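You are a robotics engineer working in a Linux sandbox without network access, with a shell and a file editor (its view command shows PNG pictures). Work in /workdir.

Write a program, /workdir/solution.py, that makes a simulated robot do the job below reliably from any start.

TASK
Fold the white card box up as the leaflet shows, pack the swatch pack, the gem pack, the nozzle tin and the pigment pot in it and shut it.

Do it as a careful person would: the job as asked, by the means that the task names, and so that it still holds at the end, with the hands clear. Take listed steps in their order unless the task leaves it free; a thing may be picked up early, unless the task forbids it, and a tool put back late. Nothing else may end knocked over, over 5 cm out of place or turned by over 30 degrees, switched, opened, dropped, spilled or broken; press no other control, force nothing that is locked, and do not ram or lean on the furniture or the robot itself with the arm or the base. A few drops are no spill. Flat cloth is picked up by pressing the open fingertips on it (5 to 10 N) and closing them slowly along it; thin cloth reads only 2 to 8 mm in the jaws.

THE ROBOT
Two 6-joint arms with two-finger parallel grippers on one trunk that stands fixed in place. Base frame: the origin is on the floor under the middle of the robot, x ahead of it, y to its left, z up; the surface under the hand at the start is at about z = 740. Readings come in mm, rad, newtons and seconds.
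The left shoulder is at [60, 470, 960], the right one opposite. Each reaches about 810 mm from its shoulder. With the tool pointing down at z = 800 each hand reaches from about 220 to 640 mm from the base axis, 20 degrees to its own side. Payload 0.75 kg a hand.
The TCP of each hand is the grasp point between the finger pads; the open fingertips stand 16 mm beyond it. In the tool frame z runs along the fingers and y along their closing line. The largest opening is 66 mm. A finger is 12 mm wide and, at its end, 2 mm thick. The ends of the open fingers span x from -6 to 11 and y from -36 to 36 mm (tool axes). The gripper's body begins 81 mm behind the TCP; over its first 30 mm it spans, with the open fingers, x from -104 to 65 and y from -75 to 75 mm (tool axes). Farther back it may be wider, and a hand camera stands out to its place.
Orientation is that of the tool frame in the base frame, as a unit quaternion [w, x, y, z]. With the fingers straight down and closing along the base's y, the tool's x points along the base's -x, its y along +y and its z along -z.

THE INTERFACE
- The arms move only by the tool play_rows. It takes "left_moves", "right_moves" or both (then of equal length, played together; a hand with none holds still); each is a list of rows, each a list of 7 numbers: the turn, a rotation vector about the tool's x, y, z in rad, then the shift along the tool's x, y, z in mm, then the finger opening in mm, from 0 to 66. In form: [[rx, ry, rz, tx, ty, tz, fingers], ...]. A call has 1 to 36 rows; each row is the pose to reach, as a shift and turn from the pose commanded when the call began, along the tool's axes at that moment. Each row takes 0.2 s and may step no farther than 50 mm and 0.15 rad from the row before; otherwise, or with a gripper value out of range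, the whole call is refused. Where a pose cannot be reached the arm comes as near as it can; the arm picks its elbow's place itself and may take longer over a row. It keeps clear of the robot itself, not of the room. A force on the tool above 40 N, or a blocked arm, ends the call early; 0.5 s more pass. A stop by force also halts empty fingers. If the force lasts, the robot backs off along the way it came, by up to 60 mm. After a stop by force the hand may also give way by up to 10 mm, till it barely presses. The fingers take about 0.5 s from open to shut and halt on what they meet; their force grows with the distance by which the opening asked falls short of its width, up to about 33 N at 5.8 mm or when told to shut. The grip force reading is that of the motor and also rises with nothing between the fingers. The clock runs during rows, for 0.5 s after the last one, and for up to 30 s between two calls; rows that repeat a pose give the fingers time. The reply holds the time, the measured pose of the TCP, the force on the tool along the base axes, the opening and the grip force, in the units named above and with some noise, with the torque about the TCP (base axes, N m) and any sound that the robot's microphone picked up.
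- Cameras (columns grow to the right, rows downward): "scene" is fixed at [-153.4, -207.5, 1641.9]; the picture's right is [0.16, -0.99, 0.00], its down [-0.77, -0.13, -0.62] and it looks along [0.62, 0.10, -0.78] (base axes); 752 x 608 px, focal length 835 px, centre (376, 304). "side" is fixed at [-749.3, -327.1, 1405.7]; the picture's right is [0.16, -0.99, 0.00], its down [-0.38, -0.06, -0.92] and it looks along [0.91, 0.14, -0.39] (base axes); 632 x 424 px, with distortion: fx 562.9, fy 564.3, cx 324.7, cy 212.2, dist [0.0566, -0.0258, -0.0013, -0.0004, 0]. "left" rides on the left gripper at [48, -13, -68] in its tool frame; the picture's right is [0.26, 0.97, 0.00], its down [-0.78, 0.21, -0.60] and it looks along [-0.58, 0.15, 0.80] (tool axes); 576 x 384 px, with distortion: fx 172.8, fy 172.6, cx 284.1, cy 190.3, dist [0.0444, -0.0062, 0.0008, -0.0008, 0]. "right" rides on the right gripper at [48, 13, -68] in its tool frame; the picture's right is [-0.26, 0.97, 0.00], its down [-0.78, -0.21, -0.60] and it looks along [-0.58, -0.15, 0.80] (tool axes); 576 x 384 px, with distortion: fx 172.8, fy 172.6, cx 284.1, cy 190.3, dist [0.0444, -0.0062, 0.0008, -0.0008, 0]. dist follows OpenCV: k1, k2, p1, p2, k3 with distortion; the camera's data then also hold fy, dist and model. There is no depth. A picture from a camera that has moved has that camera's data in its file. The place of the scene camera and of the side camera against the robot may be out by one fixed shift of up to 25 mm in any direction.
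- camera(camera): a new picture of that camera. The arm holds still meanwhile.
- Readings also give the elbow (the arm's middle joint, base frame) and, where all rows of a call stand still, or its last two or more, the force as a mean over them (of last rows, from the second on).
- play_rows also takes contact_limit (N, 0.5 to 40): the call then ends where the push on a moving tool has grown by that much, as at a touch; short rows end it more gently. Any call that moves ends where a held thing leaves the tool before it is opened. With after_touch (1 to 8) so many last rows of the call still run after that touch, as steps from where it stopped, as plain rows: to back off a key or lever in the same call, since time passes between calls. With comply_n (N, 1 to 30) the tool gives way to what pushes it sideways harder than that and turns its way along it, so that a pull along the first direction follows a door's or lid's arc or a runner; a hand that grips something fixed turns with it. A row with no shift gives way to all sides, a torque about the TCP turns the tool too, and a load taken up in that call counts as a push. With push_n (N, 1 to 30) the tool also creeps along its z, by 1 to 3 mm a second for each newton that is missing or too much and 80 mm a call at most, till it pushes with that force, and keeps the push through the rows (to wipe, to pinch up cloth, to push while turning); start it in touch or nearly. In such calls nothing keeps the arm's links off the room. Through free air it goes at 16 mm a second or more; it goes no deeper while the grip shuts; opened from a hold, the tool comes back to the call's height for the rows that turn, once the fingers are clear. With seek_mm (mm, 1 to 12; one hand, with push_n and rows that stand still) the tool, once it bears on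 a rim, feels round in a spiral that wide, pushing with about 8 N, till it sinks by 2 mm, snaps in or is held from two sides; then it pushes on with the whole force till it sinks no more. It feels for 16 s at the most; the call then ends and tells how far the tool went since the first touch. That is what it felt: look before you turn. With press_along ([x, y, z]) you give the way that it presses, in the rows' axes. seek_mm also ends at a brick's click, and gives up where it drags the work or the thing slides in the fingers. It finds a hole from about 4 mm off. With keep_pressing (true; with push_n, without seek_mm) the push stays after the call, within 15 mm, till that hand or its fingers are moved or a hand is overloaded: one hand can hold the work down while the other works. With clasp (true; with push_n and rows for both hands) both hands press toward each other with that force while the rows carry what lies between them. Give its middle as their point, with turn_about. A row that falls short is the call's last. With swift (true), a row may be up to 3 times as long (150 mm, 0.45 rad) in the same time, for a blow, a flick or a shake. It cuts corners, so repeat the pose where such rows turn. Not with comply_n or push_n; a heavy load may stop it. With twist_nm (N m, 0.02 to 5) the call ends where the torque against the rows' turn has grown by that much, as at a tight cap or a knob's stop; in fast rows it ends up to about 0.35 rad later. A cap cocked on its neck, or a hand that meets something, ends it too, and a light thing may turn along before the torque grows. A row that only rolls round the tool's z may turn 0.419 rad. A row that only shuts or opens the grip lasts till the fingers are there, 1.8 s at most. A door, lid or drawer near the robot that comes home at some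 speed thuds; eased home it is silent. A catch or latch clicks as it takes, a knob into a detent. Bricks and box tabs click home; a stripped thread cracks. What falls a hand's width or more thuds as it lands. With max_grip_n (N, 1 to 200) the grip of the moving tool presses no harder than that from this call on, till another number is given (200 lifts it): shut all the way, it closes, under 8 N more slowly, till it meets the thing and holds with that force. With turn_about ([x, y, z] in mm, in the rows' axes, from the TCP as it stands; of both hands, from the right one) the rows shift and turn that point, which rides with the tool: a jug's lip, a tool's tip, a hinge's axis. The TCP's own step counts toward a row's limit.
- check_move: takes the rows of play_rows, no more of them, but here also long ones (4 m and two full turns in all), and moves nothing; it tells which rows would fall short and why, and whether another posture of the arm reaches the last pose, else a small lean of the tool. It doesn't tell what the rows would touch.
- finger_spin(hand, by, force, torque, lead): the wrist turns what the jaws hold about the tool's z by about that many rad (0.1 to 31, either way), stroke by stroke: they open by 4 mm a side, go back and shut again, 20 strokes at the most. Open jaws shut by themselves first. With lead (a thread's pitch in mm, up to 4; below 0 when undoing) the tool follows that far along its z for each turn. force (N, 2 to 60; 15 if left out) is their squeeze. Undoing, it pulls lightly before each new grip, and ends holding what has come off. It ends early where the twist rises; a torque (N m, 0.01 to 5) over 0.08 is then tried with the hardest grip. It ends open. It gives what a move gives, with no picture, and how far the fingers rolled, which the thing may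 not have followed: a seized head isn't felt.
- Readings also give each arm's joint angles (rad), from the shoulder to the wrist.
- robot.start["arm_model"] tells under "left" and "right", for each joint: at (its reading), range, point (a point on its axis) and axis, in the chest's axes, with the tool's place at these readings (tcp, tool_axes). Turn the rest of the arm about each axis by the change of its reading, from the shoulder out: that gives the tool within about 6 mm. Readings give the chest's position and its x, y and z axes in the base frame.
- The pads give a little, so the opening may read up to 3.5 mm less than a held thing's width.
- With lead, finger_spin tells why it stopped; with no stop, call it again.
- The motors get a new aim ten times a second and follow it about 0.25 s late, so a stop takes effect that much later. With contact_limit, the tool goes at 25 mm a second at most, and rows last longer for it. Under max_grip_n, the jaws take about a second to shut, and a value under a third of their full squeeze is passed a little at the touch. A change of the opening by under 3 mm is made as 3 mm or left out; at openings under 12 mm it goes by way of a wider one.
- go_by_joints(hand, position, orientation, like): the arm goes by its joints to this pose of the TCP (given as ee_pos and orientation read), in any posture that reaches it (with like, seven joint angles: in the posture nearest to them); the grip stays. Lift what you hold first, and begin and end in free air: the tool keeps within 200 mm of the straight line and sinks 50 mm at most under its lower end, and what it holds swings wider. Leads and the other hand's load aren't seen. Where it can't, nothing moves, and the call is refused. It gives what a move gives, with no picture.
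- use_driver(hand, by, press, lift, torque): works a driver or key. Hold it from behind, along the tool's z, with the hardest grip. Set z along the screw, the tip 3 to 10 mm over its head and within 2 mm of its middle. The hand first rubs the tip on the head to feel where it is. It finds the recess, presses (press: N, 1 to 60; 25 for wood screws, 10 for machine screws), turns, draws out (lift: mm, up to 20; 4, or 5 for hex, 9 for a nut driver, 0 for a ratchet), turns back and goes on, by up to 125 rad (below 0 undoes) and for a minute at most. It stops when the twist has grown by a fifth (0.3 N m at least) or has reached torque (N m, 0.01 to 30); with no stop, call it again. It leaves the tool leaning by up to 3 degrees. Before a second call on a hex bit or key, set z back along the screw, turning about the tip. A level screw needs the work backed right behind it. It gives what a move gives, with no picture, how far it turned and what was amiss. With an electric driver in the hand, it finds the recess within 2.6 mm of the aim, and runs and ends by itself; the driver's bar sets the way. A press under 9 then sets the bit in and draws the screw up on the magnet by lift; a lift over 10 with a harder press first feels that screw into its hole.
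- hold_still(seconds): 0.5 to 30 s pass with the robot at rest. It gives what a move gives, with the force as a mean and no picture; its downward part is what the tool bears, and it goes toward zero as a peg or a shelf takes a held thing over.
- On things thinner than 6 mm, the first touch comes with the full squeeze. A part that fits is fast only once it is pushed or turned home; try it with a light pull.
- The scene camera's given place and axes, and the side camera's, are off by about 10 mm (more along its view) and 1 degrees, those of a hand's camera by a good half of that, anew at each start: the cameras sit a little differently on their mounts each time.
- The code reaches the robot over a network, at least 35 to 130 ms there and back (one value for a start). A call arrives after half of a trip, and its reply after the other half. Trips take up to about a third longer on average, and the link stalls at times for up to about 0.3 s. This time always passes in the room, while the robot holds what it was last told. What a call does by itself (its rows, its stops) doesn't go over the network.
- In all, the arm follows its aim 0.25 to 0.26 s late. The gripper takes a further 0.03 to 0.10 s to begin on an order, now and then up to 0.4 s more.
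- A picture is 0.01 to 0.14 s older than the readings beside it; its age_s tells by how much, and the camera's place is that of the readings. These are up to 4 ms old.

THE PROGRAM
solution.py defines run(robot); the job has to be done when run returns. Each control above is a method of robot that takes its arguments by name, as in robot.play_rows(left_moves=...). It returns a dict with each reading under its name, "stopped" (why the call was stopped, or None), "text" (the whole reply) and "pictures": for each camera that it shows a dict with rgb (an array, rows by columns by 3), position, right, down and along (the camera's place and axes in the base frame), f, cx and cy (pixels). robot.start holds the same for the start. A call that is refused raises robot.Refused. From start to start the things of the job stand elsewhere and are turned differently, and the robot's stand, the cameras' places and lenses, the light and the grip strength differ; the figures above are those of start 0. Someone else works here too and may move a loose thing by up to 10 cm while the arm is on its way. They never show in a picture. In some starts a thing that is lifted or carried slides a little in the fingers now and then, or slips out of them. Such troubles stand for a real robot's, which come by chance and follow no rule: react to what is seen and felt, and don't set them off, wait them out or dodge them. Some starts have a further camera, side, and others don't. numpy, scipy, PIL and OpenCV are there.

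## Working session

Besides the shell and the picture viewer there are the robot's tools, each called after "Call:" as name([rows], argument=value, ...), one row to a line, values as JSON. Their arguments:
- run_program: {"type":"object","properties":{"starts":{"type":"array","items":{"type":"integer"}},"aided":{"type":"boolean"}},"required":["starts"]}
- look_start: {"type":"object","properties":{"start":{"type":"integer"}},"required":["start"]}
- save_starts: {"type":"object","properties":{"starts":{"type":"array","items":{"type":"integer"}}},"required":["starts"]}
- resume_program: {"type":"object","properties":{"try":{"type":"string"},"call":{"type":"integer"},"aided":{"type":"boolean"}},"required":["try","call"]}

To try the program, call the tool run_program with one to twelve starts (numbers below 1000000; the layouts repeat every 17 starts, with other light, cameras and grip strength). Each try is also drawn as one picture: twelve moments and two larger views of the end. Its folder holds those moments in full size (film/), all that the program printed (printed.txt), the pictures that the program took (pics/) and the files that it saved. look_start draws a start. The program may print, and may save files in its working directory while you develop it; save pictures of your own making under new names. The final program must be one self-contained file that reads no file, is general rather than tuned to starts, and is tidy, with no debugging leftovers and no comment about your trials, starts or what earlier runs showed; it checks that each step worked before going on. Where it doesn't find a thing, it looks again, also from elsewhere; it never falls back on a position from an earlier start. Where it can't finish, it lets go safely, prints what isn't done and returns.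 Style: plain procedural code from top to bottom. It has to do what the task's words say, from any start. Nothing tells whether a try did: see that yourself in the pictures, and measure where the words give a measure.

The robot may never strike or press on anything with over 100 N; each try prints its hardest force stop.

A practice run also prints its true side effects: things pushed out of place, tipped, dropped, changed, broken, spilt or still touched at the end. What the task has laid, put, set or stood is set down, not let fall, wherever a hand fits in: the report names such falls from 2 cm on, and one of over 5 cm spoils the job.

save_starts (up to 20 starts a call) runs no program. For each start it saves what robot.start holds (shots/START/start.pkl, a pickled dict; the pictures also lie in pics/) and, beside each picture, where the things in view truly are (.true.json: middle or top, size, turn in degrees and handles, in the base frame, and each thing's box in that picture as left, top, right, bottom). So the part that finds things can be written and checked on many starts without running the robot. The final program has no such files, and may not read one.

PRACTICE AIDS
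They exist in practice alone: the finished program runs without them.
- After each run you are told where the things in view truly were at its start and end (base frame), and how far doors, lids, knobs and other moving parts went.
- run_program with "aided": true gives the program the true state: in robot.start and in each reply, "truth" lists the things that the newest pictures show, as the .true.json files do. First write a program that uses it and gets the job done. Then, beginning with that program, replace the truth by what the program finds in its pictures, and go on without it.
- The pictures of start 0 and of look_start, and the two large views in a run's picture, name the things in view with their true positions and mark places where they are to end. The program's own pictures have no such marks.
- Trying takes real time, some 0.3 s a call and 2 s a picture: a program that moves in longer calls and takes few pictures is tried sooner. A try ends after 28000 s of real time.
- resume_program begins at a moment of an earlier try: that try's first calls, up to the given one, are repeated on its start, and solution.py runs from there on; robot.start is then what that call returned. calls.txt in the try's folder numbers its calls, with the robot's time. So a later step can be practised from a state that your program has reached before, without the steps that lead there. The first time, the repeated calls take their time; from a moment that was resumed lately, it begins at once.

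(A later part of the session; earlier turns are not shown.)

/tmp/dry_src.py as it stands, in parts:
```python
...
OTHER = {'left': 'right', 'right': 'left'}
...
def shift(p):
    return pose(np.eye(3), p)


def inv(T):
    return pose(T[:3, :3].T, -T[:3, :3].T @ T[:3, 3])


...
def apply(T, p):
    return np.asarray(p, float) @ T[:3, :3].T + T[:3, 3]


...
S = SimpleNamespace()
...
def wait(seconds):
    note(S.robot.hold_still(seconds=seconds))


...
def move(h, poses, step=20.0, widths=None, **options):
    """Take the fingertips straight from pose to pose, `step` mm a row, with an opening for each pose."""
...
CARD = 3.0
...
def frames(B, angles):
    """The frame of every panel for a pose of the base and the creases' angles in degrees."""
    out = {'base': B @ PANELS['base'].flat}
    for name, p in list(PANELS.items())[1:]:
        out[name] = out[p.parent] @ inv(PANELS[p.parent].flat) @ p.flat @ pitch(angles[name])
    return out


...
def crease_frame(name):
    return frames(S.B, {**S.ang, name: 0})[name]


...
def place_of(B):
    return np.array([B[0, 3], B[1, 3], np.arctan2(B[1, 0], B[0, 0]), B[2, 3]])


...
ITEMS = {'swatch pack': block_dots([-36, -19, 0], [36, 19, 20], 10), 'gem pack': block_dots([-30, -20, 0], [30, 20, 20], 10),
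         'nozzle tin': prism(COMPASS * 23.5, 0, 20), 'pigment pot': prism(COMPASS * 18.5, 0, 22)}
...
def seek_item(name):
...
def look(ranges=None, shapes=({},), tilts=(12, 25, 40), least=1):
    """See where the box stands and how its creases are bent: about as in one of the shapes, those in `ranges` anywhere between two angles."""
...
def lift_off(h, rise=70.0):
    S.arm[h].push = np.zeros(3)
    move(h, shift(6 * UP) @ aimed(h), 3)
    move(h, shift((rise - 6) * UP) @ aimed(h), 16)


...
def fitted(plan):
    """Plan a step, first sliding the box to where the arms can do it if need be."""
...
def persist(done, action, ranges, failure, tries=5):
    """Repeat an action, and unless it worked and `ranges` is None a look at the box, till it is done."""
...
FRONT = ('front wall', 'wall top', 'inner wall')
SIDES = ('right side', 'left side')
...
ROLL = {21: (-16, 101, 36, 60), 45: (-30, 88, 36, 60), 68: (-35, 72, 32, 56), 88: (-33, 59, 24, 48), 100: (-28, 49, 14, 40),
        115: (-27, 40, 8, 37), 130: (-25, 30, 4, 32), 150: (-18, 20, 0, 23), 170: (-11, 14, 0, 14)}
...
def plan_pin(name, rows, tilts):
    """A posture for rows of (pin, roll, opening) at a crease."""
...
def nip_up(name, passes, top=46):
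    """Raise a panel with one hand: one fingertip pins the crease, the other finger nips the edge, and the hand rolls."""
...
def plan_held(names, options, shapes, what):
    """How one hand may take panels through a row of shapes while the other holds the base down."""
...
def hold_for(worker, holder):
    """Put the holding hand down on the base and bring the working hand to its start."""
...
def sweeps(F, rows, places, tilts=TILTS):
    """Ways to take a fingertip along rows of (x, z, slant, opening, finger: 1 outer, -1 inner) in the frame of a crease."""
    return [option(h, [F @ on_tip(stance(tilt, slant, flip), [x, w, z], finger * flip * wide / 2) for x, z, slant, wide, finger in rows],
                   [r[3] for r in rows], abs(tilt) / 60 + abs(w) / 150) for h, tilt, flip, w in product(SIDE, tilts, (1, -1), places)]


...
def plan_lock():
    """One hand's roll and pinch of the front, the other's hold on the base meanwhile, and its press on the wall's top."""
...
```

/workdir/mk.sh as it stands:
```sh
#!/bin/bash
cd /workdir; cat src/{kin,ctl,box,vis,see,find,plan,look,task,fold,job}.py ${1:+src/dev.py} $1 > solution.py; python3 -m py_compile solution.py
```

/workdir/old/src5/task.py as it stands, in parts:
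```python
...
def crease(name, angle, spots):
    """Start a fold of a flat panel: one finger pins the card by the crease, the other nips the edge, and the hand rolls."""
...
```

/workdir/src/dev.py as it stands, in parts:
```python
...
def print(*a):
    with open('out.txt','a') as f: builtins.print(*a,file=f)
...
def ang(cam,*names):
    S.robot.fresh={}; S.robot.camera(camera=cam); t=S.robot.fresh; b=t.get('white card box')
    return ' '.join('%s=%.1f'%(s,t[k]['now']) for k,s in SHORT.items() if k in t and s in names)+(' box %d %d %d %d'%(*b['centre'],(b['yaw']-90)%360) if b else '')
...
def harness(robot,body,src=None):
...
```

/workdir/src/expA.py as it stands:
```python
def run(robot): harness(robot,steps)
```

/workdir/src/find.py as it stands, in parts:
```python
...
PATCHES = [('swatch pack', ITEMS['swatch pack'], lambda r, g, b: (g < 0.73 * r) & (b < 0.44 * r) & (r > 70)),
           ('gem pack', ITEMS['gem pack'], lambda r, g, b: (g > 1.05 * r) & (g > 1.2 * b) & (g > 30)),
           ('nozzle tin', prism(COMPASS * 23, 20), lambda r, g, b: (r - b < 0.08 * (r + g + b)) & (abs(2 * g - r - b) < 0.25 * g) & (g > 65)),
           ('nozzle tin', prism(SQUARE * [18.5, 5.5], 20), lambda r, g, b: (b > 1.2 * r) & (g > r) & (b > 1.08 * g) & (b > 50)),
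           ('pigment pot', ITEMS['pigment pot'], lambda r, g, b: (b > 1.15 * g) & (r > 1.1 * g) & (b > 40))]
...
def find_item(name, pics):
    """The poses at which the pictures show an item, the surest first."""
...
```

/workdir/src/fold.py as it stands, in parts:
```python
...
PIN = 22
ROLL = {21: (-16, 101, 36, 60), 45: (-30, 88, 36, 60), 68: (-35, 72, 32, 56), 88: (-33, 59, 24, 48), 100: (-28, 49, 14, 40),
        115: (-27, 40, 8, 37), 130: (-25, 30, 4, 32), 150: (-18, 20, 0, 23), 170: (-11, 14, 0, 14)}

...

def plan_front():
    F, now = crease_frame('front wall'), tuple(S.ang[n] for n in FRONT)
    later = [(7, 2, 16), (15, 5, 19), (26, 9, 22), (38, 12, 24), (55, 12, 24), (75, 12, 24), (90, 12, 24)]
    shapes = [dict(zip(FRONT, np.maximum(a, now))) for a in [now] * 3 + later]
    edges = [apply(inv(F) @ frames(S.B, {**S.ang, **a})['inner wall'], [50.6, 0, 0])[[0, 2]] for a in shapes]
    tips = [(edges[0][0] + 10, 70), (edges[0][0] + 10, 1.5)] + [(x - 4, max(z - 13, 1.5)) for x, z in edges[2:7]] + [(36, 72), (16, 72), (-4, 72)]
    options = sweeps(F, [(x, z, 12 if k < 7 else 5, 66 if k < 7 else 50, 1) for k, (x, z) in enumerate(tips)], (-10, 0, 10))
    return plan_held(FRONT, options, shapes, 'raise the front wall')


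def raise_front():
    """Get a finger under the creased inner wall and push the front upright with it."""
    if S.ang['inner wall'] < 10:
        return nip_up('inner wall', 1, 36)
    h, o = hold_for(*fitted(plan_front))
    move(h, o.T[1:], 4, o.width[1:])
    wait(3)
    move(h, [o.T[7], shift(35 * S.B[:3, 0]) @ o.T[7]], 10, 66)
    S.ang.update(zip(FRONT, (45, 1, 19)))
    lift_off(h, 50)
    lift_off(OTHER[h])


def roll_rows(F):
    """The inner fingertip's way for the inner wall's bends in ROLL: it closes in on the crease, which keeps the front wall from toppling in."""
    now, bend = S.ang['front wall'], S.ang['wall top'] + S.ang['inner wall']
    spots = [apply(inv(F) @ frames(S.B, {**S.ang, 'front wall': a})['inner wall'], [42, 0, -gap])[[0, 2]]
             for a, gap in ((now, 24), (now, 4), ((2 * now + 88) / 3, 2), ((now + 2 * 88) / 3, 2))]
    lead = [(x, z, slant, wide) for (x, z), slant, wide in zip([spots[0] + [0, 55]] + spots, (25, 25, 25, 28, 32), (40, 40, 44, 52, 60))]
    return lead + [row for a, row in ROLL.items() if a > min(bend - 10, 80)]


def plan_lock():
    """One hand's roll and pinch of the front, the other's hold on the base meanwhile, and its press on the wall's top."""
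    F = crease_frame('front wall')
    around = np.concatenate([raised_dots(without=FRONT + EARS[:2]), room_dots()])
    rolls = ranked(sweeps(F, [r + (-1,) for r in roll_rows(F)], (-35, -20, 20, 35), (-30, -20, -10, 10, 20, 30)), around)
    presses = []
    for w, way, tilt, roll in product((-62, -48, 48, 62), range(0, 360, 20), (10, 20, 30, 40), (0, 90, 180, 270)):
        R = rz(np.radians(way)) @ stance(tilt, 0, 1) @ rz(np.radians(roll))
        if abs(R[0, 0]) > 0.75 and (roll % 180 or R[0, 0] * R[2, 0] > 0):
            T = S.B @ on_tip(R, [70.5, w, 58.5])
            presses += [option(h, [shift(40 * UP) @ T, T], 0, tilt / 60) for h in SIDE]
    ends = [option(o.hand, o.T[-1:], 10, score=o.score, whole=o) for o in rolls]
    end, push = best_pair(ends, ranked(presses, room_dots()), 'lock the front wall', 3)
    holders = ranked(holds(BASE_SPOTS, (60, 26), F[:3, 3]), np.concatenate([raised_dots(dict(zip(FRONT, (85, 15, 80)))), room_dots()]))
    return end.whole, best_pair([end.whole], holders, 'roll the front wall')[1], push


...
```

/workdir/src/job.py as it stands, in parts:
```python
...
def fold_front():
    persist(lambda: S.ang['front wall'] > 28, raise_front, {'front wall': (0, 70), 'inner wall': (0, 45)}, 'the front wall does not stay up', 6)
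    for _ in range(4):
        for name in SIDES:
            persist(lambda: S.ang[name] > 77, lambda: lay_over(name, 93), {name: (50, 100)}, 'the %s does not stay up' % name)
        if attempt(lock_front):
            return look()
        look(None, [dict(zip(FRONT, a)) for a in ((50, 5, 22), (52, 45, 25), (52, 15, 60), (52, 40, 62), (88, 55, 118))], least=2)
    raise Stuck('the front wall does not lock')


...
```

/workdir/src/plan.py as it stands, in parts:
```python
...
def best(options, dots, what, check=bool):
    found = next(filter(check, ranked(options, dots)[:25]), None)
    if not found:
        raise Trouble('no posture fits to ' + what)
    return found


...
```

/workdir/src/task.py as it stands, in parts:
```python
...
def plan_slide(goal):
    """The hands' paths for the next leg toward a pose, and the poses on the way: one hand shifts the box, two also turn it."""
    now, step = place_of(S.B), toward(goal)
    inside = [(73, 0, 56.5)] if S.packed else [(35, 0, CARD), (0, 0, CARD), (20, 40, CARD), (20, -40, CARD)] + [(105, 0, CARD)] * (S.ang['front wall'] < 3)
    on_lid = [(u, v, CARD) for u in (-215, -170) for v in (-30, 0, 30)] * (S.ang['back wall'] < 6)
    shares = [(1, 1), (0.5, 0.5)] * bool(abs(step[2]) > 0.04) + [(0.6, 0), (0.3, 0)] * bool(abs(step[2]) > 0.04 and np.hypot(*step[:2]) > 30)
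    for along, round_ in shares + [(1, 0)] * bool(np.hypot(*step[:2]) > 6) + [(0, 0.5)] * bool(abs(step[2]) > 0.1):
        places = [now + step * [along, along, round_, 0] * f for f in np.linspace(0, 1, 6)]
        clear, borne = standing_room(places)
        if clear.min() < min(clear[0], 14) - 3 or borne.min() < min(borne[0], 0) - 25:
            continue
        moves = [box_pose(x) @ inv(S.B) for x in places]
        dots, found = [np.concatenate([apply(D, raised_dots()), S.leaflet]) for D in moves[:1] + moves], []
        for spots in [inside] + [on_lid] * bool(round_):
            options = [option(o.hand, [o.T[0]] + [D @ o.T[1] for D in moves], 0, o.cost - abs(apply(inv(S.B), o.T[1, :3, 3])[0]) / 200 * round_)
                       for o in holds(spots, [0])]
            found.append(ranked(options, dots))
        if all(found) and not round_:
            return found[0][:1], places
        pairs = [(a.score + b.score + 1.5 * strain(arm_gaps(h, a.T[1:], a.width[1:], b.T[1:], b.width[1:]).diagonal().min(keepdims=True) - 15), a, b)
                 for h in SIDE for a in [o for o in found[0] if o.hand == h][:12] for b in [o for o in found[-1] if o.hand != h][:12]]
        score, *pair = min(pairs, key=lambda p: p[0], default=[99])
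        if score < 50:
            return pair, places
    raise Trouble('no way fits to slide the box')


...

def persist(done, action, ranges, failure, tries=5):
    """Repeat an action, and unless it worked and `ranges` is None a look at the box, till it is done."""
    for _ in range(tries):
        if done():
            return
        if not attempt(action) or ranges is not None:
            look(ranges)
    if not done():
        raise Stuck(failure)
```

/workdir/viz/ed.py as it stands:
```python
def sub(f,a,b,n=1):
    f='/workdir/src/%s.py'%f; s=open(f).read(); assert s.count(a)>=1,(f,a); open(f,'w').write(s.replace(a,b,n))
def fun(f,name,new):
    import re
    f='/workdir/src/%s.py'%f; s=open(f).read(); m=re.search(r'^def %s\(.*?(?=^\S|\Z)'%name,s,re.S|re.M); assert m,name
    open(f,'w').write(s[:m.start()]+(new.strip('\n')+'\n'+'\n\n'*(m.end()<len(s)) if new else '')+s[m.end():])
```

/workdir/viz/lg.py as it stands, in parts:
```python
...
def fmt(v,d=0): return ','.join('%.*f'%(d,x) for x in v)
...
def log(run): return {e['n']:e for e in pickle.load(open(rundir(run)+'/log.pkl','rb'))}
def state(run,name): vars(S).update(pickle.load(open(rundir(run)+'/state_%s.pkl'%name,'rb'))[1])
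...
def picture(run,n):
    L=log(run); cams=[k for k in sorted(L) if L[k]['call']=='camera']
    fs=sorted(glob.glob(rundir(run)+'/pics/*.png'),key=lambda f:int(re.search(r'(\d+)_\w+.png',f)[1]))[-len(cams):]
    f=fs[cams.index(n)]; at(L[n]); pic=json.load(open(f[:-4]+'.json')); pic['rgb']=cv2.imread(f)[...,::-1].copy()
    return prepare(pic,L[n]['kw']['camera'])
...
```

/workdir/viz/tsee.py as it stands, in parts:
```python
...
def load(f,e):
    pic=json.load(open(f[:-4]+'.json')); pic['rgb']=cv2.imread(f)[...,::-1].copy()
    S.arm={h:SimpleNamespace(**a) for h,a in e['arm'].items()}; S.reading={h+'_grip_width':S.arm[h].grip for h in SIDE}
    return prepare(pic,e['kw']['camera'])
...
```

```bash
cd /workdir && sed -n 1,40p src/find.py; cat viz/mont.py; cat > /tmp/t1.py <<'EOF'
exec(open('/workdir/viz/lg.py').read().split("if __name__")[0])
ims=[]
for run,n in (('060_start9',36),('060_start3',52),('060_start3',140)):
    state(run,'1'); pic=picture(run,n)
    im=pic['rgb'][...,::-1].copy()
    for shape,colour in [p[1:] for p in PATCHES if p[0]=='swatch pack']:
        mask=cv2.morphologyEx(colour(*np.moveaxis(pic['colour'],2,0)).astype(np.uint8),cv2.MORPH_CLOSE,np.ones((3,3)))
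        m=im.copy(); m[mask>0]=(0,255,0); ims+=[im,m]
    print(find_item('swatch pack',[pic]))
cv2.imwrite('/workdir/viz/a.png',np.vstack([np.hstack(ims[i:i+2]) for i in range(0,len(ims),2)]))
EOF
python3 /tmp/t1.py
```

```text
# ---------------------------------------------------------------- finding things on the table

CELL = 8.0
GRID = np.stack(np.meshgrid(np.arange(-100, 1000, CELL), np.arange(-850, 750, CELL), [741.0], indexing='ij'), -1)[:, :, 0]
COMPASS = np.array([[np.cos(a), np.sin(a)] for a in np.radians(np.arange(0, 360, 15))])
SQUARE = np.array([[1, 1], [-1, 1], [-1, -1], [1, -1.0]])


def prism(outline, *heights):
    return np.array([[x, y, z] for z in heights for x, y in outline])


ITEMS = {'swatch pack': block_dots([-36, -19, 0], [36, 19, 20], 10), 'gem pack': block_dots([-30, -20, 0], [30, 20, 20], 10),
         'nozzle tin': prism(COMPASS * 23.5, 0, 20), 'pigment pot': prism(COMPASS * 18.5, 0, 22)}
PATCHES = [('swatch pack', ITEMS['swatch pack'], lambda r, g, b: (g < 0.73 * r) & (b < 0.44 * r) & (r > 70)),
           ('gem pack', ITEMS['gem pack'], lambda r, g, b: (g > 1.05 * r) & (g > 1.2 * b) & (g > 30)),
           ('nozzle tin', prism(COMPASS * 23, 20), lambda r, g, b: (r - b < 0.08 * (r + g + b)) & (abs(2 * g - r - b) < 0.25 * g) & (g > 65)),
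           ('nozzle tin', prism(SQUARE * [18.5, 5.5], 20), lambda r, g, b: (b > 1.2 * r) & (g > r) & (b > 1.08 * g) & (b > 50)),
           ('pigment pot', ITEMS['pigment pot'], lambda r, g, b: (b > 1.15 * g) & (r > 1.1 * g) & (b > 40))]


def from_above(pic, mask):
    return np.nan_to_num(pixels(mask.astype(np.float32), project(pic, camera_pose(pic), GRID)))


def wood_and_white(pics):
    """For each cell of the table's plane, in how many pictures it looks like wood and in how many like white card."""
    wood = sum(from_above(p, (p['warm'] > 0.085) & (p['light'] > 60) & (p['open'] > 0)) for p in pics)
    return wood, sum(from_above(p, (np.abs(p['warm']) < 0.065) & (p['light'] > 105) & (p['open'] > 0)) for p in pics)


def cells(polygons, corner=GRID[0, 0], shape=GRID.shape[:2], grow=0):
    """A mask of the cells that lie in or near any of the polygons."""
    mask = np.zeros(shape, np.float32)
    for P in polygons:
        cv2.fillConvexPoly(mask, cv2.convexHull(np.round(16 * (P[:, 1::-1] - corner[1::-1]) / CELL).astype(np.int32)), 1.0, shift=4)
    return cv2.dilate(mask, np.ones((2 * grow + 1,) * 2))


import pickle, numpy as np, cv2, sys
def mont(ims, cols, w, h):
    rows=(len(ims)+cols-1)//cols
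    M=np.zeros((rows*h,cols*w,3),np.uint8)
    for i,im in enumerate(ims):
        s=min(w/im.shape[1],h/im.shape[0])
        r=cv2.resize(im,None,fx=s,fy=s,interpolation=cv2.INTER_AREA if s<1 else cv2.INTER_CUBIC)[:h,:w]
        M[(i//cols)*h:(i//cols)*h+r.shape[0],(i%cols)*w:(i%cols)*w+r.shape[1]]=r
    return M
if __name__=='__main__':
    for k,rg in enumerate([range(1,7),range(7,13),range(13,17)]):
        ims=[]
        for s in rg:
            d=pickle.load(open(f'shots/{s}/start.pkl','rb'))
            im=d['pictures']['scene']['rgb'][...,::-1].copy()
            cv2.putText(im,str(s),(10,30),0,1,(0,0,255),2)
            ims.append(im)
        cv2.imwrite(f'viz/scene{k}.png',mont(ims,3,660,534))
[]
[]
[]
```

View /workdir/viz/a.png

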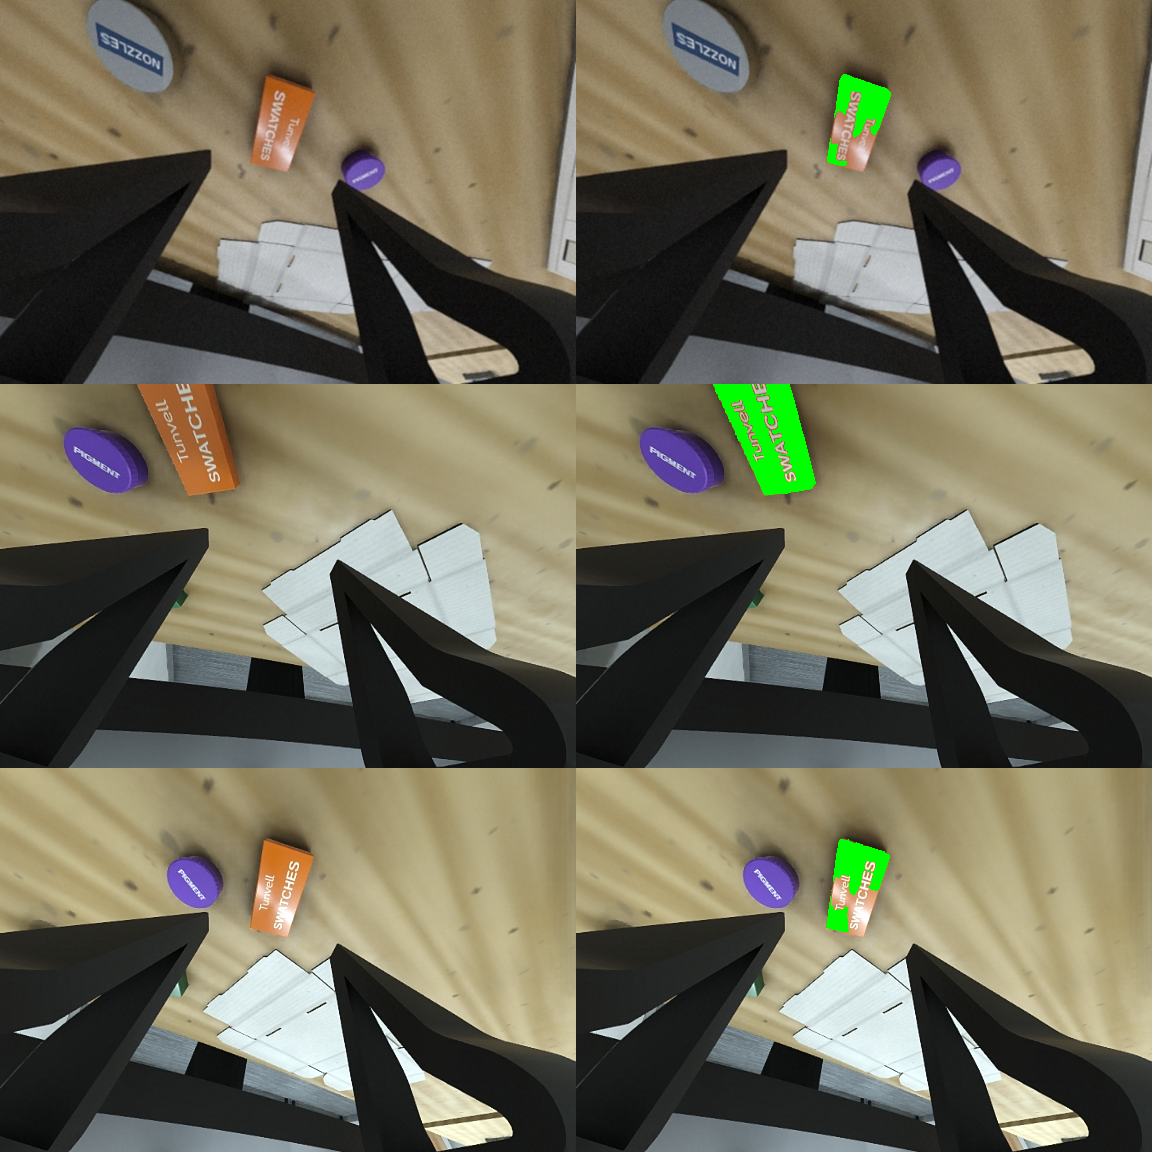

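```bash
cd /workdir && sed -n 1,45p src/vis.py; python3 viz/lg.py 060_start3 33 47 left; cat viz/tfind.py | head -40
```

```text
# ---------------------------------------------------------------- pictures

MOUNT = {'left': dpose([-0.5445, -0.4184, 1.2635, 47.6, -12.7, -67.75]), 'right': dpose([-0.4484, -0.5823, 1.7581, 47.6, 12.7, -67.75])}
MOUNT_SD = np.array([0.008, 0.008, 0.008, 4.0, 4.0, 8.0])
FINGER_EDGES = np.array([[15.94, 15.58, -19.42], [8.54, 0.27, 16.44], [-1.37, -0.1, 15.52], [-18.88, 4.57, -34.95]])


def project(pic, C, X):
    c = (np.asarray(X, float) - C[:3, 3]) @ C[:3, :3]
    z = np.maximum(c[..., 2], 1e-3)
    x, y = c[..., 0] / z, c[..., 1] / z
    if pic.get('dist') is not None:
        k1, k2, p1, p2, k3 = pic['dist']
        r2 = np.minimum(x * x + y * y, 6)
        g = 1 + r2 * (k1 + r2 * (k2 + r2 * k3))
        x, y = x * g + 2 * p1 * x * y + p2 * (r2 + 2 * x * x), y * g + p1 * (r2 + 2 * y * y) + 2 * p2 * x * y
    return np.stack([pic['f'] * x + pic['cx'], pic.get('fy', pic['f']) * y + pic['cy']], -1)


def given_pose(pic):
    u, _, v = np.linalg.svd(np.array([pic['right'], pic['down'], pic['along']]).T)
    return pose(u @ v, pic['position'])


def take(cam):
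    return prepare(dict(S.robot.camera(camera=cam)['pictures'][cam]), cam)


def prepare(pic, cam):
    """Add to a picture the planes that tell card from wood and from the dark robot, and the arms' state."""
    a = cv2.GaussianBlur(pic['rgb'].astype(np.float32), (0, 0), 0.6)
    dark = cv2.morphologyEx((a.max(2) < 90).astype(np.uint8), cv2.MORPH_OPEN, np.ones((7, 7)))
    pic.update(cam=cam, white=a[..., 2] - 0.6 * a[..., 0], open=1.0 - cv2.dilate(dark, np.ones((7, 7))), colour=a, warm=(a[..., 0] - a[..., 2]) / (a.sum(2) + 15), light=a.max(2),
               q={h: S.arm[h].q for h in SIDE}, width={h: S.reading[h + '_grip_width'] for h in SIDE})
    return pic


def camera_pose(pic):
    h = pic['cam']
    return fk(h, pic['q'][h] + S.arm[h].off) @ S.arm[h].mount if h in SIDE else given_pose(pic)


def pixels(plane, x):
    return map_coordinates(plane, [x[..., 1] - 0.5, x[..., 0] - 0.5], order=1, cval=np.nan)
33 swing<travel<hover_ove |l 253,0,90 miss 0.4,1.2,0.8 F -1,7,1 w66.0/66 f0 
34 camera left
35 swing<travel<hover_ove |l 254,-2,90 miss 0.3,-0.1,0.7 F -0,8,0 w66.0/64 f0 
36 move<arrive<carry_item |l 255,0,29 miss 1.0,2.1,0.4 F -0,-1,2 w66.0/64 f0 
37 settle<arrive<carry_it |l 254,-2,29 miss 0.4,-0.6,0.1 F -1,-1,2 w66.0/64 f0 
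38 move<carry_item |l 254,-1,4 miss 0.8,0.4,-0.8 F -1,0,3 w66.0/64 f0 
39 set_grip<carry_item |l 255,-0,1 miss 1.2,1.4,-3.3 F 0,-2,5 w37.1/0 f8 
40 move<lift_off<carry_it |l 255,0,8 miss 1.2,1.7,-2.8 F -1,-2,-3 w37.1/0 f8 
41 move<lift_off<carry_it |l 254,-5,46 miss 0.8,-3.1,1.7 F 0,1,-4 w37.1/0 f9 
42 swing<travel<carry_ite |l 377,24,44 miss -111.5,-54.4,2.5 F 0,-2,-0 w18.2/0 f0 
43 set_grip<let_go<attemp |l 378,20,56 miss 1.6,-3.6,12.5 F -0,-6,-1 w28.2/28 f0 
44 move<lift_off<let_go<a |l 380,19,65 miss 3.0,-5.3,15.0 F -0,0,-3 w28.2/28 f0 
45 move<lift_off<let_go<a |l 379,19,119 miss 2.7,-4.6,14.9 F 1,-3,-2 w28.2/28 f0 
46 anchor<travel<park<loo |l 379,19,121 miss 2.4,-5.1,17.0 F 0,-4,-2 w28.2/28 f0 
47 swing<travel<park<look |l 379,19,121 miss 2.4,-5.1,17.3 F -0,-3,-3 w28.2/28 f0 
import sys; sys.path.insert(0,'/workdir/viz')
exec(open('/workdir/viz/top.py').read().split("if __name__")[0])
exec(open('/workdir/viz/tsee.py').read().split("if __name__")[0])
def draw(n):
    im=top(n); 
    for e,c in [(e,(0,255,255)) for e in S.table]+[(e,(0,0,255)) for e in S.walls]:
        p=-e[3]*e[:3]; t=np.cross(UP,e[:3]); cv2.line(im,tuple(map(int,px(p-1500*t))),tuple(map(int,px(p+1500*t))),c,1)
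    for p in px(S.around['leaflet']): cv2.circle(im,tuple(map(int,p)),1,(255,0,255),-1)
    return im
ims=[]; WORLD={}
for n in map(int,sys.argv[1:]):
    st=pickle.load(open('/workdir/shots/%d/start.pkl'%n,'rb')); T=truths(n)
    use=[load(f,e) for f,e in pictures('052_start%d'%n)] if glob.glob('/workdir/runs/052_start%d'%n) else []
    use=[p for k,p in enumerate(use) if k%3<2]
    begin(SimpleNamespace(start=st)); S.ang=dict(FLAT); S.around={}; S.B=box_pose([0,0,0,740])
    use+=[prepare(dict(st['pictures'][c]),c) for c in SIDE]; t=time.time()
    S.mounts={h:fit_mount(h,[p for p in use if p['cam']==h]) for h in SIDE}
    for h in SIDE: S.arm[h].mount=MOUNT[h]@dpose(S.mounts[h][0])
    b=T['white card box']; x=np.array([*b['centre'][:2],np.radians(b['yaw']-90),740.])
    def err(B): d=place_of(B)-x; d[2]=(d[2]+np.pi)%(2*np.pi)-np.pi; return fmt(d[:3]*[1,1,57.3])
    find_blank(use); map_room(use); out=''
    for k in ITEMS:
        f=find_item(k,use)
        out+=' |'+k[:3]+' '+' '.join(fmt(B[:2,3]-T[k]['centre'][:2])+(':%d'%((np.degrees(place_of(B)[2])-T[k]['yaw']+90)%180-90) if 'pack' in k else '') for B in f[:2] if k in T)+' n%d bad%d'%(len(f),sum(np.linalg.norm(B[:2,3]-T[k]['centre'][:2])>40 for B in f if k in T))
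    print(n,'%.0fs'%(time.time()-t),err(S.B),len(S.views),out)
    ims.append(draw(n))
cv2.imwrite('/workdir/viz/a.png',mont(ims,4,420,285))
```

```bash
cd /workdir && cat > /tmp/t2.py <<'EOF'
import pickle,numpy as np,cv2,json,glob
for n in list(range(1,23))+list(range(24,35))+[51,68]:
    st=pickle.load(open('/workdir/shots/%d/start.pkl'%n,'rb')); s='%d'%n
    for c in ('left','right'):
        a=cv2.GaussianBlur(st['pictures'][c]['rgb'].astype(np.float32),(0,0),.6); r,g,b=np.moveaxis(a,2,0)
        wood=(r-b>0.09*a.sum(2))&(r>70)&(g>0.73*r)&(r>g*0.9); sw=(g<0.68*r)&(b<0.4*r)&(r>70)
        hue=(r-g)/np.maximum(r-b,1)
        f=lambda m,q:'/'.join('%.2f'%x for x in np.percentile(hue[m],q)) if m.sum()>50 else '-'
        s+=' | %s wood %s sw %s'%(c[0],f(wood,[50,99.5]),f(sw,[5,50]))
    print(s)
EOF
python3 /tmp/t2.py | awk 'NR%2==1'
```

```text
1 | l wood 0.35/0.38 sw - | r wood 0.36/0.44 sw -
3 | l wood 0.22/0.27 sw - | r wood 0.35/0.38 sw 0.53/0.56
5 | l wood 0.37/0.41 sw 0.50/0.54 | r wood 0.33/0.38 sw -
7 | l wood 0.39/0.46 sw 0.53/0.54 | r wood 0.32/0.38 sw 0.54/0.60
9 | l wood 0.35/0.43 sw 0.54/0.57 | r wood 0.36/0.41 sw 0.55/0.58
11 | l wood 0.28/0.43 sw 0.53/0.56 | r wood 0.33/0.41 sw 0.55/0.58
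13 | l wood 0.36/0.56 sw 0.54/0.56 | r wood 0.34/0.42 sw 0.51/0.53
15 | l wood 0.37/0.42 sw 0.53/0.57 | r wood 0.42/0.50 sw 0.54/0.60
17 | l wood 0.23/0.28 sw - | r wood 0.26/0.32 sw 0.52/0.56
19 | l wood 0.31/0.38 sw 0.53/0.55 | r wood 0.37/0.42 sw 0.54/0.58
21 | l wood 0.36/0.43 sw 0.53/0.56 | r wood 0.31/0.37 sw -
24 | l wood 0.31/0.39 sw 0.53/0.55 | r wood 0.30/0.35 sw -
26 | l wood 0.40/0.44 sw 0.52/0.55 | r wood 0.37/0.43 sw 0.53/0.58
28 | l wood 0.38/0.46 sw 0.53/0.56 | r wood 0.32/0.42 sw 0.52/0.55
30 | l wood 0.35/0.44 sw 0.54/0.57 | r wood 0.35/0.46 sw 0.56/0.59
32 | l wood 0.37/0.42 sw 0.49/0.52 | r wood 0.36/0.40 sw 0.54/0.62
34 | l wood 0.32/0.36 sw - | r wood 0.28/0.36 sw 0.52/0.56
68 | l wood 0.35/0.41 sw - | r wood 0.36/0.42 sw 0.51/0.53
```

```bash
cd /workdir && cat > /tmp/t1.py <<'EOF'
exec(open('/workdir/viz/lg.py').read().split("if __name__")[0])
ims=[]
for run,n in (('060_start9',36),('060_start3',140),('060_start16',563)):
    state(run,'1'); L=log(run); n=min(k for k in L if k>=n and L[k]['call']=='camera'); pic=picture(run,n)
    r,g,b=np.moveaxis(pic['colour'],2,0)
    hue=(r-g)/np.maximum(r-b,1); wood=np.median(hue[(pic['warm']>.085)&(pic['light']>60)]); print(wood)
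    k=wood+.13
    m=(r-g>k*(r-b))&(r-g>0.08*r)&(r>70)&(g>0.93*b)
    im=pic['rgb'][...,::-1].copy(); mm=im.copy(); mm[m]=(0,255,0)
    hv=cv2.applyColorMap((np.clip(hue,0,1)*255).astype(np.uint8),cv2.COLORMAP_JET)
    ims.append(np.hstack([x[:220,100:420] for x in (im,hv,mm)]))
cv2.imwrite('/workdir/viz/a.png',np.vstack(ims))
EOF
python3 /tmp/t1.py
```

```text
0.35159022
0.22176729
0.3307147
```

View /workdir/viz/a.png

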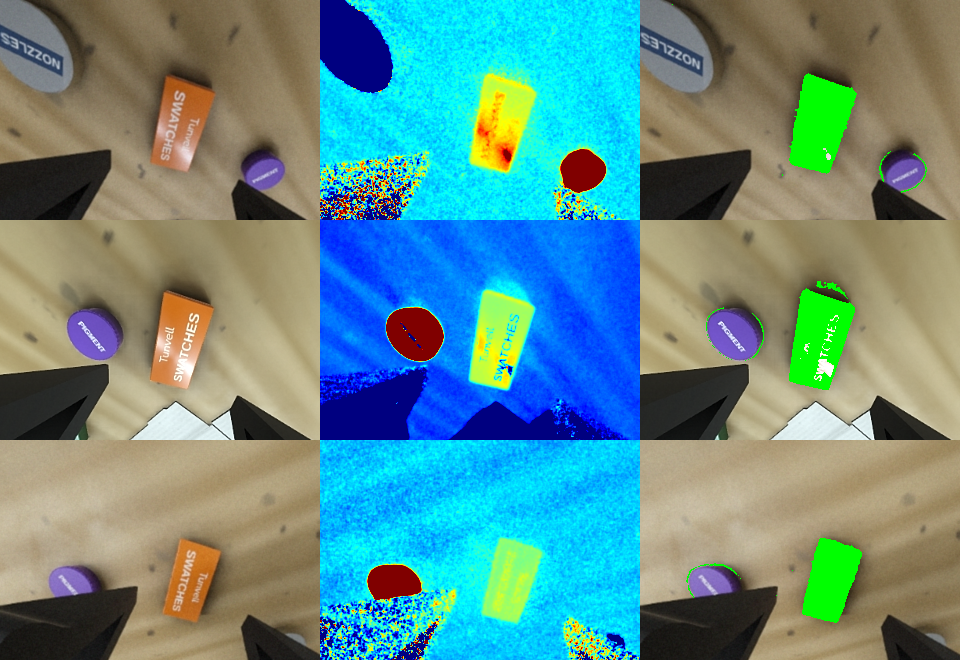

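```bash
cd /workdir && cat > /tmp/e.py <<'EOF'
exec(open('/workdir/viz/ed.py').read())
sub('find',"""           ('gem pack', ITEMS['gem pack'], lambda r, g, b: (g > 1.05 * r) & (g > 1.2 * b) & (g > 30)),
""","""           ('swatch pack', ITEMS['swatch pack'], lambda r, g, b: (r - g > 0.49 * (r - b)) & (g < 0.92 * r) & (g > 0.93 * b) & (r > 70)),
           ('gem pack', ITEMS['gem pack'], lambda r, g, b: (g > 1.05 * r) & (g > 1.2 * b) & (g > 30)),
           ('gem pack', ITEMS['gem pack'], lambda r, g, b: (g > 1.07 * r) & (g > 1.07 * b) & (g > 30)),
""")
sub('task',"[(105, 0, CARD)] * (S.ang['front wall'] < 3)","[(105, 0, CARD)] * bool(S.ang['front wall'] < 3)")
sub('task',"for v in (-30, 0, 30)] * (S.ang['back wall'] < 6)","for v in (-30, 0, 30)] * bool(S.ang['back wall'] < 6)")
sub('task','''        if not found:
            seek_item(name)
            continue
''','''        if not found:
            seek_item(name)
            found = [S.items[name]]
''')
EOF
python3 /tmp/e.py; grep -n '\] \* (' src/*.py | cut -c1-170; python3 viz/lg.py 060_start16 304 314 left | cut -c1-110; python3 viz/lg.py 060_start16 354 364 left| cut -c1-110;  python3 viz/lg.py 060_start16 380 388 left| cut -c1-110; python3 viz/lg.py 060_start16 406 412 left| cut -c1-110; python3 viz/lg.py 060_start14 473 476 left| cut -c1-110
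```

```text
src/box.py:83:        out += [n] * (n in names or p.parent in out)
304 lean<press<hold_for<ra |l 380,117,324 miss 2.0,0.6,-3.1 F -1,-2,0 w66.1/66 f0 
305 swing<travel<hold_for< |l 158,11,78 miss 0.7,1.2,0.1 F 3,4,1 w66.1/66 f0 
306 move<arrive<hold_for<r |l 157,11,14 miss -0.5,1.0,1.0 F -1,-2,2 w66.1/66 f0 
307 move<raise_front<attem |l 73,7,77 miss 24.9,-2.7,1.1 F 7,4,1 w50.8/50 f2 
308 move<raise_front<attem |l 51,7,78 miss 3.3,-2.7,1.9 F 8,5,2 w50.8/50 f1 
309 wait<raise_front<attem |l 50,7,78 miss 2.2,-2.6,2.2 F 6,4,1 w50.8/50 f1 
310 move<raise_front<attem |l 122,10,78 miss -0.6,-0.1,1.9 F -5,-6,-2 w66.1/66 f0 
311 move<lift_off<raise_fr |l 123,8,83 miss 0.7,-2.2,1.2 F 1,1,-3 w66.1/66 f0 
312 move<lift_off<raise_fr |l 125,9,126 miss 2.2,-0.7,0.1 F 1,0,-3 w66.1/66 f0 
313 move<lift_off<raise_fr |l 125,9,127 miss 2.1,-1.0,1.1 F 1,-0,-3 w66.1/66 f0 
314 move<lift_off<raise_fr |l 124,9,128 miss 1.6,-1.5,1.8 F -1,-0,-2 w66.1/66 f0 
354 lean<press<lock_front |l 378,125,327 miss 2.9,2.3,-0.2 F -0,-0,0 w66.1/66 f0 
355 swing<travel<lock_fron |l 183,-28,109 miss -0.6,1.7,-0.7 F 2,4,-1 w39.7/40 f0 
356 move<lock_front<attemp |l 182,-29,55 miss -1.4,1.3,0.0 F -1,-2,2 w39.7/40 f0 
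357 settle<lock_front<atte |l 185,-31,54 miss 1.2,-0.7,-1.0 F -0,-1,1 w39.7/40 f0 
358 move<lock_front<attemp |l 67,-35,74 miss 0.8,-4.8,14.2 F 9,11,14 w57.1/56 f0 
359 move<lock_front<attemp |l 71,-35,62 miss 2.6,-4.7,15.8 F 11,13,19 w39.4/40 f0 
360 move<lock_front<attemp |l 57,-34,58 miss -15.2,-4.3,41.9 F -7,2,34 w13.6/14 f0 
361 set_grip<let_go<attemp |l 58,-35,63 miss 1.0,-0.9,4.8 F -7,-8,-0 w23.5/24 f0 
362 move<lift_off<let_go<a |l 59,-37,71 miss 1.8,-2.5,6.8 F 2,2,-2 w23.5/24 f0 
363 move<lift_off<let_go<a |l 61,-37,106 miss 3.6,-2.6,1.6 F 2,2,-2 w23.8/24 f0 
364 set_grip<let_go<attemp |l 61,-37,108 miss 3.2,-3.0,3.7 F 2,1,-3 w23.8/24 f0 
380 swing<travel<lock_fron |l 150,-29,139 miss 0.3,1.1,-0.8 F 3,6,-0 w39.4/40 f0 
381 move<lock_front<attemp |l 148,-28,84 miss -1.2,1.7,-0.3 F -0,-2,2 w39.4/40 f0 
382 settle<lock_front<atte |l 150,-31,83 miss 0.7,-1.4,-1.9 F 1,0,1 w39.4/40 f0 
383 settle<lock_front<atte |l 148,-29,87 miss -0.8,1.1,2.4 F -1,-2,2 w39.4/40 f0 
384 move<lock_front<attemp |l 64,-33,74 miss -1.4,-2.5,14.4 F 7,9,10 w54.8/56 f0 
385 move<lock_front<attemp |l 66,-33,64 miss -1.8,-2.7,17.0 F 7,10,17 w39.4/40 f0 
386 move<lock_front<attemp |l 56,-32,57 miss -16.3,-2.1,40.9 F -8,-1,29 w13.3/14 f0 
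387 set_grip<let_go<attemp |l 56,-34,65 miss 0.1,-2.0,8.1 F -4,-4,0 w23.2/23 f0 
388 move<lift_off<let_go<a |l 58,-35,68 miss 1.7,-3.0,4.8 F 1,0,-2 w23.2/23 f0 
406 move<lock_front<attemp |l 149,-28,84 miss -0.4,1.7,0.6 F -0,-2,2 w40.3/40 f0 
407 settle<lock_front<atte |l 150,-30,82 miss 0.4,0.6,-1.1 F -0,-1,2 w40.3/40 f0 
408 move<lock_front<attemp |l 66,-32,60 miss 0.4,-2.0,0.3 F 5,6,1 w56.0/56 f0 
409 move<lock_front<attemp |l 66,-32,51 miss -2.6,-1.7,4.2 F 3,5,6 w41.8/40 f5 
410 move<lock_front<attemp |l 61,-32,49 miss -11.8,-1.6,32.3 F -1,4,29 w33.3/14 f33 
411 set_grip<lock_front<at |l 69,-37,36 miss -3.1,-6.5,19.6 F -3,-4,19 w13.6/0 f29 
412 wait<lock_front<attemp |l 70,-36,35 miss -2.2,-6.4,18.5 F -2,-1,14 w12.2/0 f24 
473 settle<lock_front<atte |l 176,-31,62 miss -0.4,-1.0,-0.0 F 1,-1,1 w39.0/40 f0 
474 move<lock_front<attemp |l 60,-36,77 miss -5.7,-5.5,17.6 F 8,12,17 w56.0/56 f0 
475 move<lock_front<attemp |l 69,-36,64 miss 1.0,-5.9,17.7 F 10,10,19 w39.4/40 f1 
476 move<lock_front<attemp |l 71,-37,59 miss -2.1,-6.7,42.7 F -2,-3,5 w30.1/14 f2 
```

```bash
cd /workdir && cat > /tmp/e.py <<'EOF'
exec(open('/workdir/viz/ed.py').read())
sub('fold',"""ROLL = {21: (-16, 101, 36, 60), 45: (-30, 88, 36, 60), 68: (-35, 72, 32, 56), 88: (-33, 59, 24, 48), 100: (-28, 49, 14, 40),
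        115: (-27, 40, 8, 37),""","""ROLL = {21: (-13, 95, 55, 66), 45: (-28, 86, 50, 59), 68: (-35, 72, 37, 53), 88: (-33, 59, 26, 46), 100: (-28, 49, 15, 38),
        115: (-27, 40, 8, 36),""")
fun('fold','plan_front','''
def on_inner_wall(angles, r, gap):
    """The spot `r` mm along the inner wall and `gap` mm off its outer face, as (x, z) in the frame of the front wall's crease."""
    return apply(inv(crease_frame('front wall')) @ frames(S.B, {**S.ang, **dict(zip(FRONT, angles))})['inner wall'], [r, 0, -CARD / 2 - gap])[[0, 2]]


def plan_front():
    now = tuple(S.ang[n] for n in FRONT)
    shapes = [np.maximum(a, now) for a in [now] * 3 + [(7, 2, 16), (15, 5, 19), (26, 8, 22), (38, 9, 24), (55, 10, 27), (72, 11, 31), (90, 12, 35)]]
    edges = [on_inner_wall(a, 50.6, -CARD / 2) for a in shapes]
    rows = [(edges[0][0] + 10, z, 12, 66) for z in (70, 1.5)] + [(x - 4, max(z - 13, 1.5), 12, 66) for x, z in edges[2:7]]
    rows += [(*on_inner_wall(a, 36, 0), slant, wide) for a, slant, wide in zip(shapes[7:], (16, 21, 26), (52, 40, 32))]
    options = sweeps(crease_frame('front wall'), [r + (1,) for r in rows], (-10, 0, 10))
    return plan_held(FRONT, options, [dict(zip(FRONT, a)) for a in shapes], 'raise the front wall')
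''')
fun('fold','raise_front','''
def raise_front():
    """Crease the inner wall, get a finger under its edge and push the front upright with it."""
    if S.ang['front wall'] + S.ang['inner wall'] < 10:
        S.ang.update(zip(FRONT, (0.0, 0.0, 0.0)))
        nip_up('inner wall', 1, 36)
        look()
        S.ang['inner wall'] = 12.0
    h, o = hold_for(*fitted(plan_front))
    move(h, o.T[1:], 4, o.width[1:])
    wait(3)
    move(h, [o.T[8], o.T[7], shift(35 * S.B[:3, 0]) @ o.T[7]], 10, 66)
    S.ang.update(zip(FRONT, (45, 1, 22)))
    lift_off(h, 50)
    lift_off(OTHER[h])
''')
fun('fold','roll_rows','''
def roll_rows():
    """The inner fingertip's way for the inner wall's bends in ROLL; the outer one gets under the wall's top early and keeps the front upright."""
    now, top, inner = [S.ang[n] for n in FRONT]
    spots = [on_inner_wall((a, top, inner), 33, gap) for a, gap in ((now, 24), (now, 3), ((2 * now + 88) / 3, 0), ((now + 2 * 88) / 3, 0))]
    lead = [(x, z, slant, wide) for (x, z), slant, wide in zip([spots[0] + [0, 55]] + spots, (40, 40, 42, 50, 55), (56, 56, 58, 64, 66))]
    return lead + [row for a, row in ROLL.items() if a > min(top + inner - 10, 80)]
''')
sub('fold','for r in roll_rows(F)]','for r in roll_rows()]')
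sub('task','''def persist(done, action, ranges, failure, tries=5):''','''def persist(done, action, ranges, failure, tries=5, shapes=({},)):''')
sub('task','''            look(ranges)
    if not done''','''            look(ranges, shapes, least=min(len(shapes), 2))
    if not done''')
sub('job','''    persist(lambda: S.ang['front wall'] > 28, raise_front, {'front wall': (0, 70), 'inner wall': (0, 45)}, 'the front wall does not stay up', 6)
''','''    shapes = [dict(zip(FRONT, a)) for a in ((0, 0, 12), (28, 3, 40), (48, 3, 22), (48, 4, 48), (52, 35, 62), (88, 55, 118))]
    persist(lambda: S.ang['front wall'] > 22, raise_front, {}, 'the front wall does not stay up', 5, shapes[:4])
''')
sub('job','''        look(None, [dict(zip(FRONT, a)) for a in ((50, 5, 22), (52, 45, 25), (52, 15, 60), (52, 40, 62), (88, 55, 118))], least=2)''','''        look(None, shapes[1:], least=2)''')
EOF
python3 /tmp/e.py; cat > /tmp/t1.py <<'EOF'
exec(open('/workdir/viz/lg.py').read().split("if __name__")[0])
def show(o): return '%s sc%.1f m %s'%(o.hand[0],o.score,fmt(o.margins))
for run in ('060_start5','060_start12','060_start14','060_start16'):
    state(run,'4'); print(run,fmt(place_of(S.B)[:3]*[1,1,57.3]))
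    for fw in (0,3):
        S.ang['front wall']=fw
        try: print(' pin',fw,show(plan_pin('inner wall',[(6,-3,65),(3,18,53),(3,36,41)],(-12,-6,0,6,12))))
        except Trouble as e: print(' ',e)
    S.ang.update(zip(FRONT,(0,0,12)))
    try: print(' front',[show(o) for o in plan_front()])
    except Trouble as e: print(' ',e)
    for a in ((50,3,22),(28,4,45)):
        S.ang.update(zip(FRONT,a)); S.ang.update(dict.fromkeys(SIDES,81.))
        try: print(' lock',[show(o) for o in plan_lock()])
        except Trouble as e: print(' ',e)
EOF
python3 /tmp/t1.py
```

```text
060_start5 399,-11,87
 pin 0 l sc0.9 m 26,34,74,3
 pin 3 l sc1.2 m 17,32,74,1
 front ['l sc0.1 m 44,65,68,43', 'r sc1.0 m 48,57,99,10']
 lock ['l sc0.8 m 10,43,99,32', 'r sc1.0 m 47,68,85,17', 'r sc0.8 m 76,69,19,99']
 lock ['l sc0.9 m 10,38,99,19', 'r sc1.0 m 47,68,85,17', 'r sc0.8 m 76,69,19,99']
060_start12 394,-9,86
 pin 0 l sc1.0 m 29,34,69,1
  no posture fits to fold the inner wall
 front ['l sc0.1 m 45,65,64,45', 'r sc1.1 m 71,57,99,7']
 lock ['l sc0.9 m 14,43,17,29', 'r sc1.0 m 54,68,79,17', 'r sc0.8 m 74,69,18,99']
 lock ['l sc1.3 m 14,38,7,19', 'r sc1.0 m 54,68,79,17', 'r sc0.8 m 74,69,18,99']
060_start14 393,8,80
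 pin 0 l sc0.8 m 40,34,75,3
 pin 3 l sc0.9 m 33,32,74,2
 front ['l sc0.1 m 81,65,99,44', 'r sc1.0 m 67,57,99,9']
 lock ['l sc0.7 m 16,43,99,30', 'r sc0.7 m 57,68,97,17', 'r sc0.8 m 36,69,25,99']
 lock ['l sc0.8 m 16,38,99,18', 'r sc0.7 m 57,68,97,17', 'r sc0.8 m 36,69,25,99']
060_start16 402,-8,86
 pin 0 l sc0.8 m 28,34,77,4
 pin 3 l sc1.0 m 31,29,66,2
 front ['l sc0.1 m 53,65,70,44', 'r sc0.9 m 70,57,99,11']
 lock ['l sc0.8 m 10,43,99,34', 'r sc1.0 m 50,68,87,17', 'r sc0.8 m 72,69,21,99']
 lock ['l sc0.9 m 10,38,99,28', 'r sc1.0 m 50,68,87,17', 'r sc0.8 m 72,69,21,99']
```

```bash
cd /workdir && sed -i "s/nip_up('inner wall', 1, 36)/nip_up('inner wall', 1, 32)/" src/fold.py && cat > /tmp/t1.py <<'EOF'
exec(open('/workdir/viz/lg.py').read().split("if __name__")[0])
def show(o): return '%s %s'%(o.hand[0],fmt(o.margins))
for run in ('060_start5','060_start12','060_start14','060_start16'):
    state(run,'4'); out=[]
    for sd in (60,70,80,86):
        S.ang.update(dict.fromkeys(SIDES,sd))
        try: out.append(show(plan_pin('inner wall',[(6,-3,65),(3,16,53),(3,32,41)],(-12,-6,0,6,12))))
        except Trouble as e: out.append('none')
    print(run,out)
EOF
python3 /tmp/t1.py; cat > src/expB.py <<'EOF'
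def run(robot):
    import glob
    src={round(pickle.load(open(d+'/state_4.pkl','rb'))[1]['reading']['clock']):(d.split('/')[-1],pickle.load(open(d+'/state_4.pkl','rb'))[0]) for d in glob.glob('/workdir/runs/060_*') if os.path.exists(d+'/state_4.pkl')}
    harness(robot,steps,src[min(src,key=lambda c:abs(c-robot.start['clock']))])
EOF
./mk.sh src/expA.py
```

```text
060_start5 ['l 38,40,75,7', 'l 38,40,75,8', 'l 38,40,75,9', 'l 44,38,99,7']
060_start12 ['l 40,40,70,4', 'l 40,40,70,6', 'l 40,40,70,9', 'l 46,38,99,8']
060_start14 ['l 49,40,76,8', 'l 49,40,76,9', 'l 49,40,76,9', 'l 45,40,99,6']
060_start16 ['l 39,40,78,8', 'l 39,40,78,9', 'l 39,40,78,9', 'l 34,40,99,5']
```

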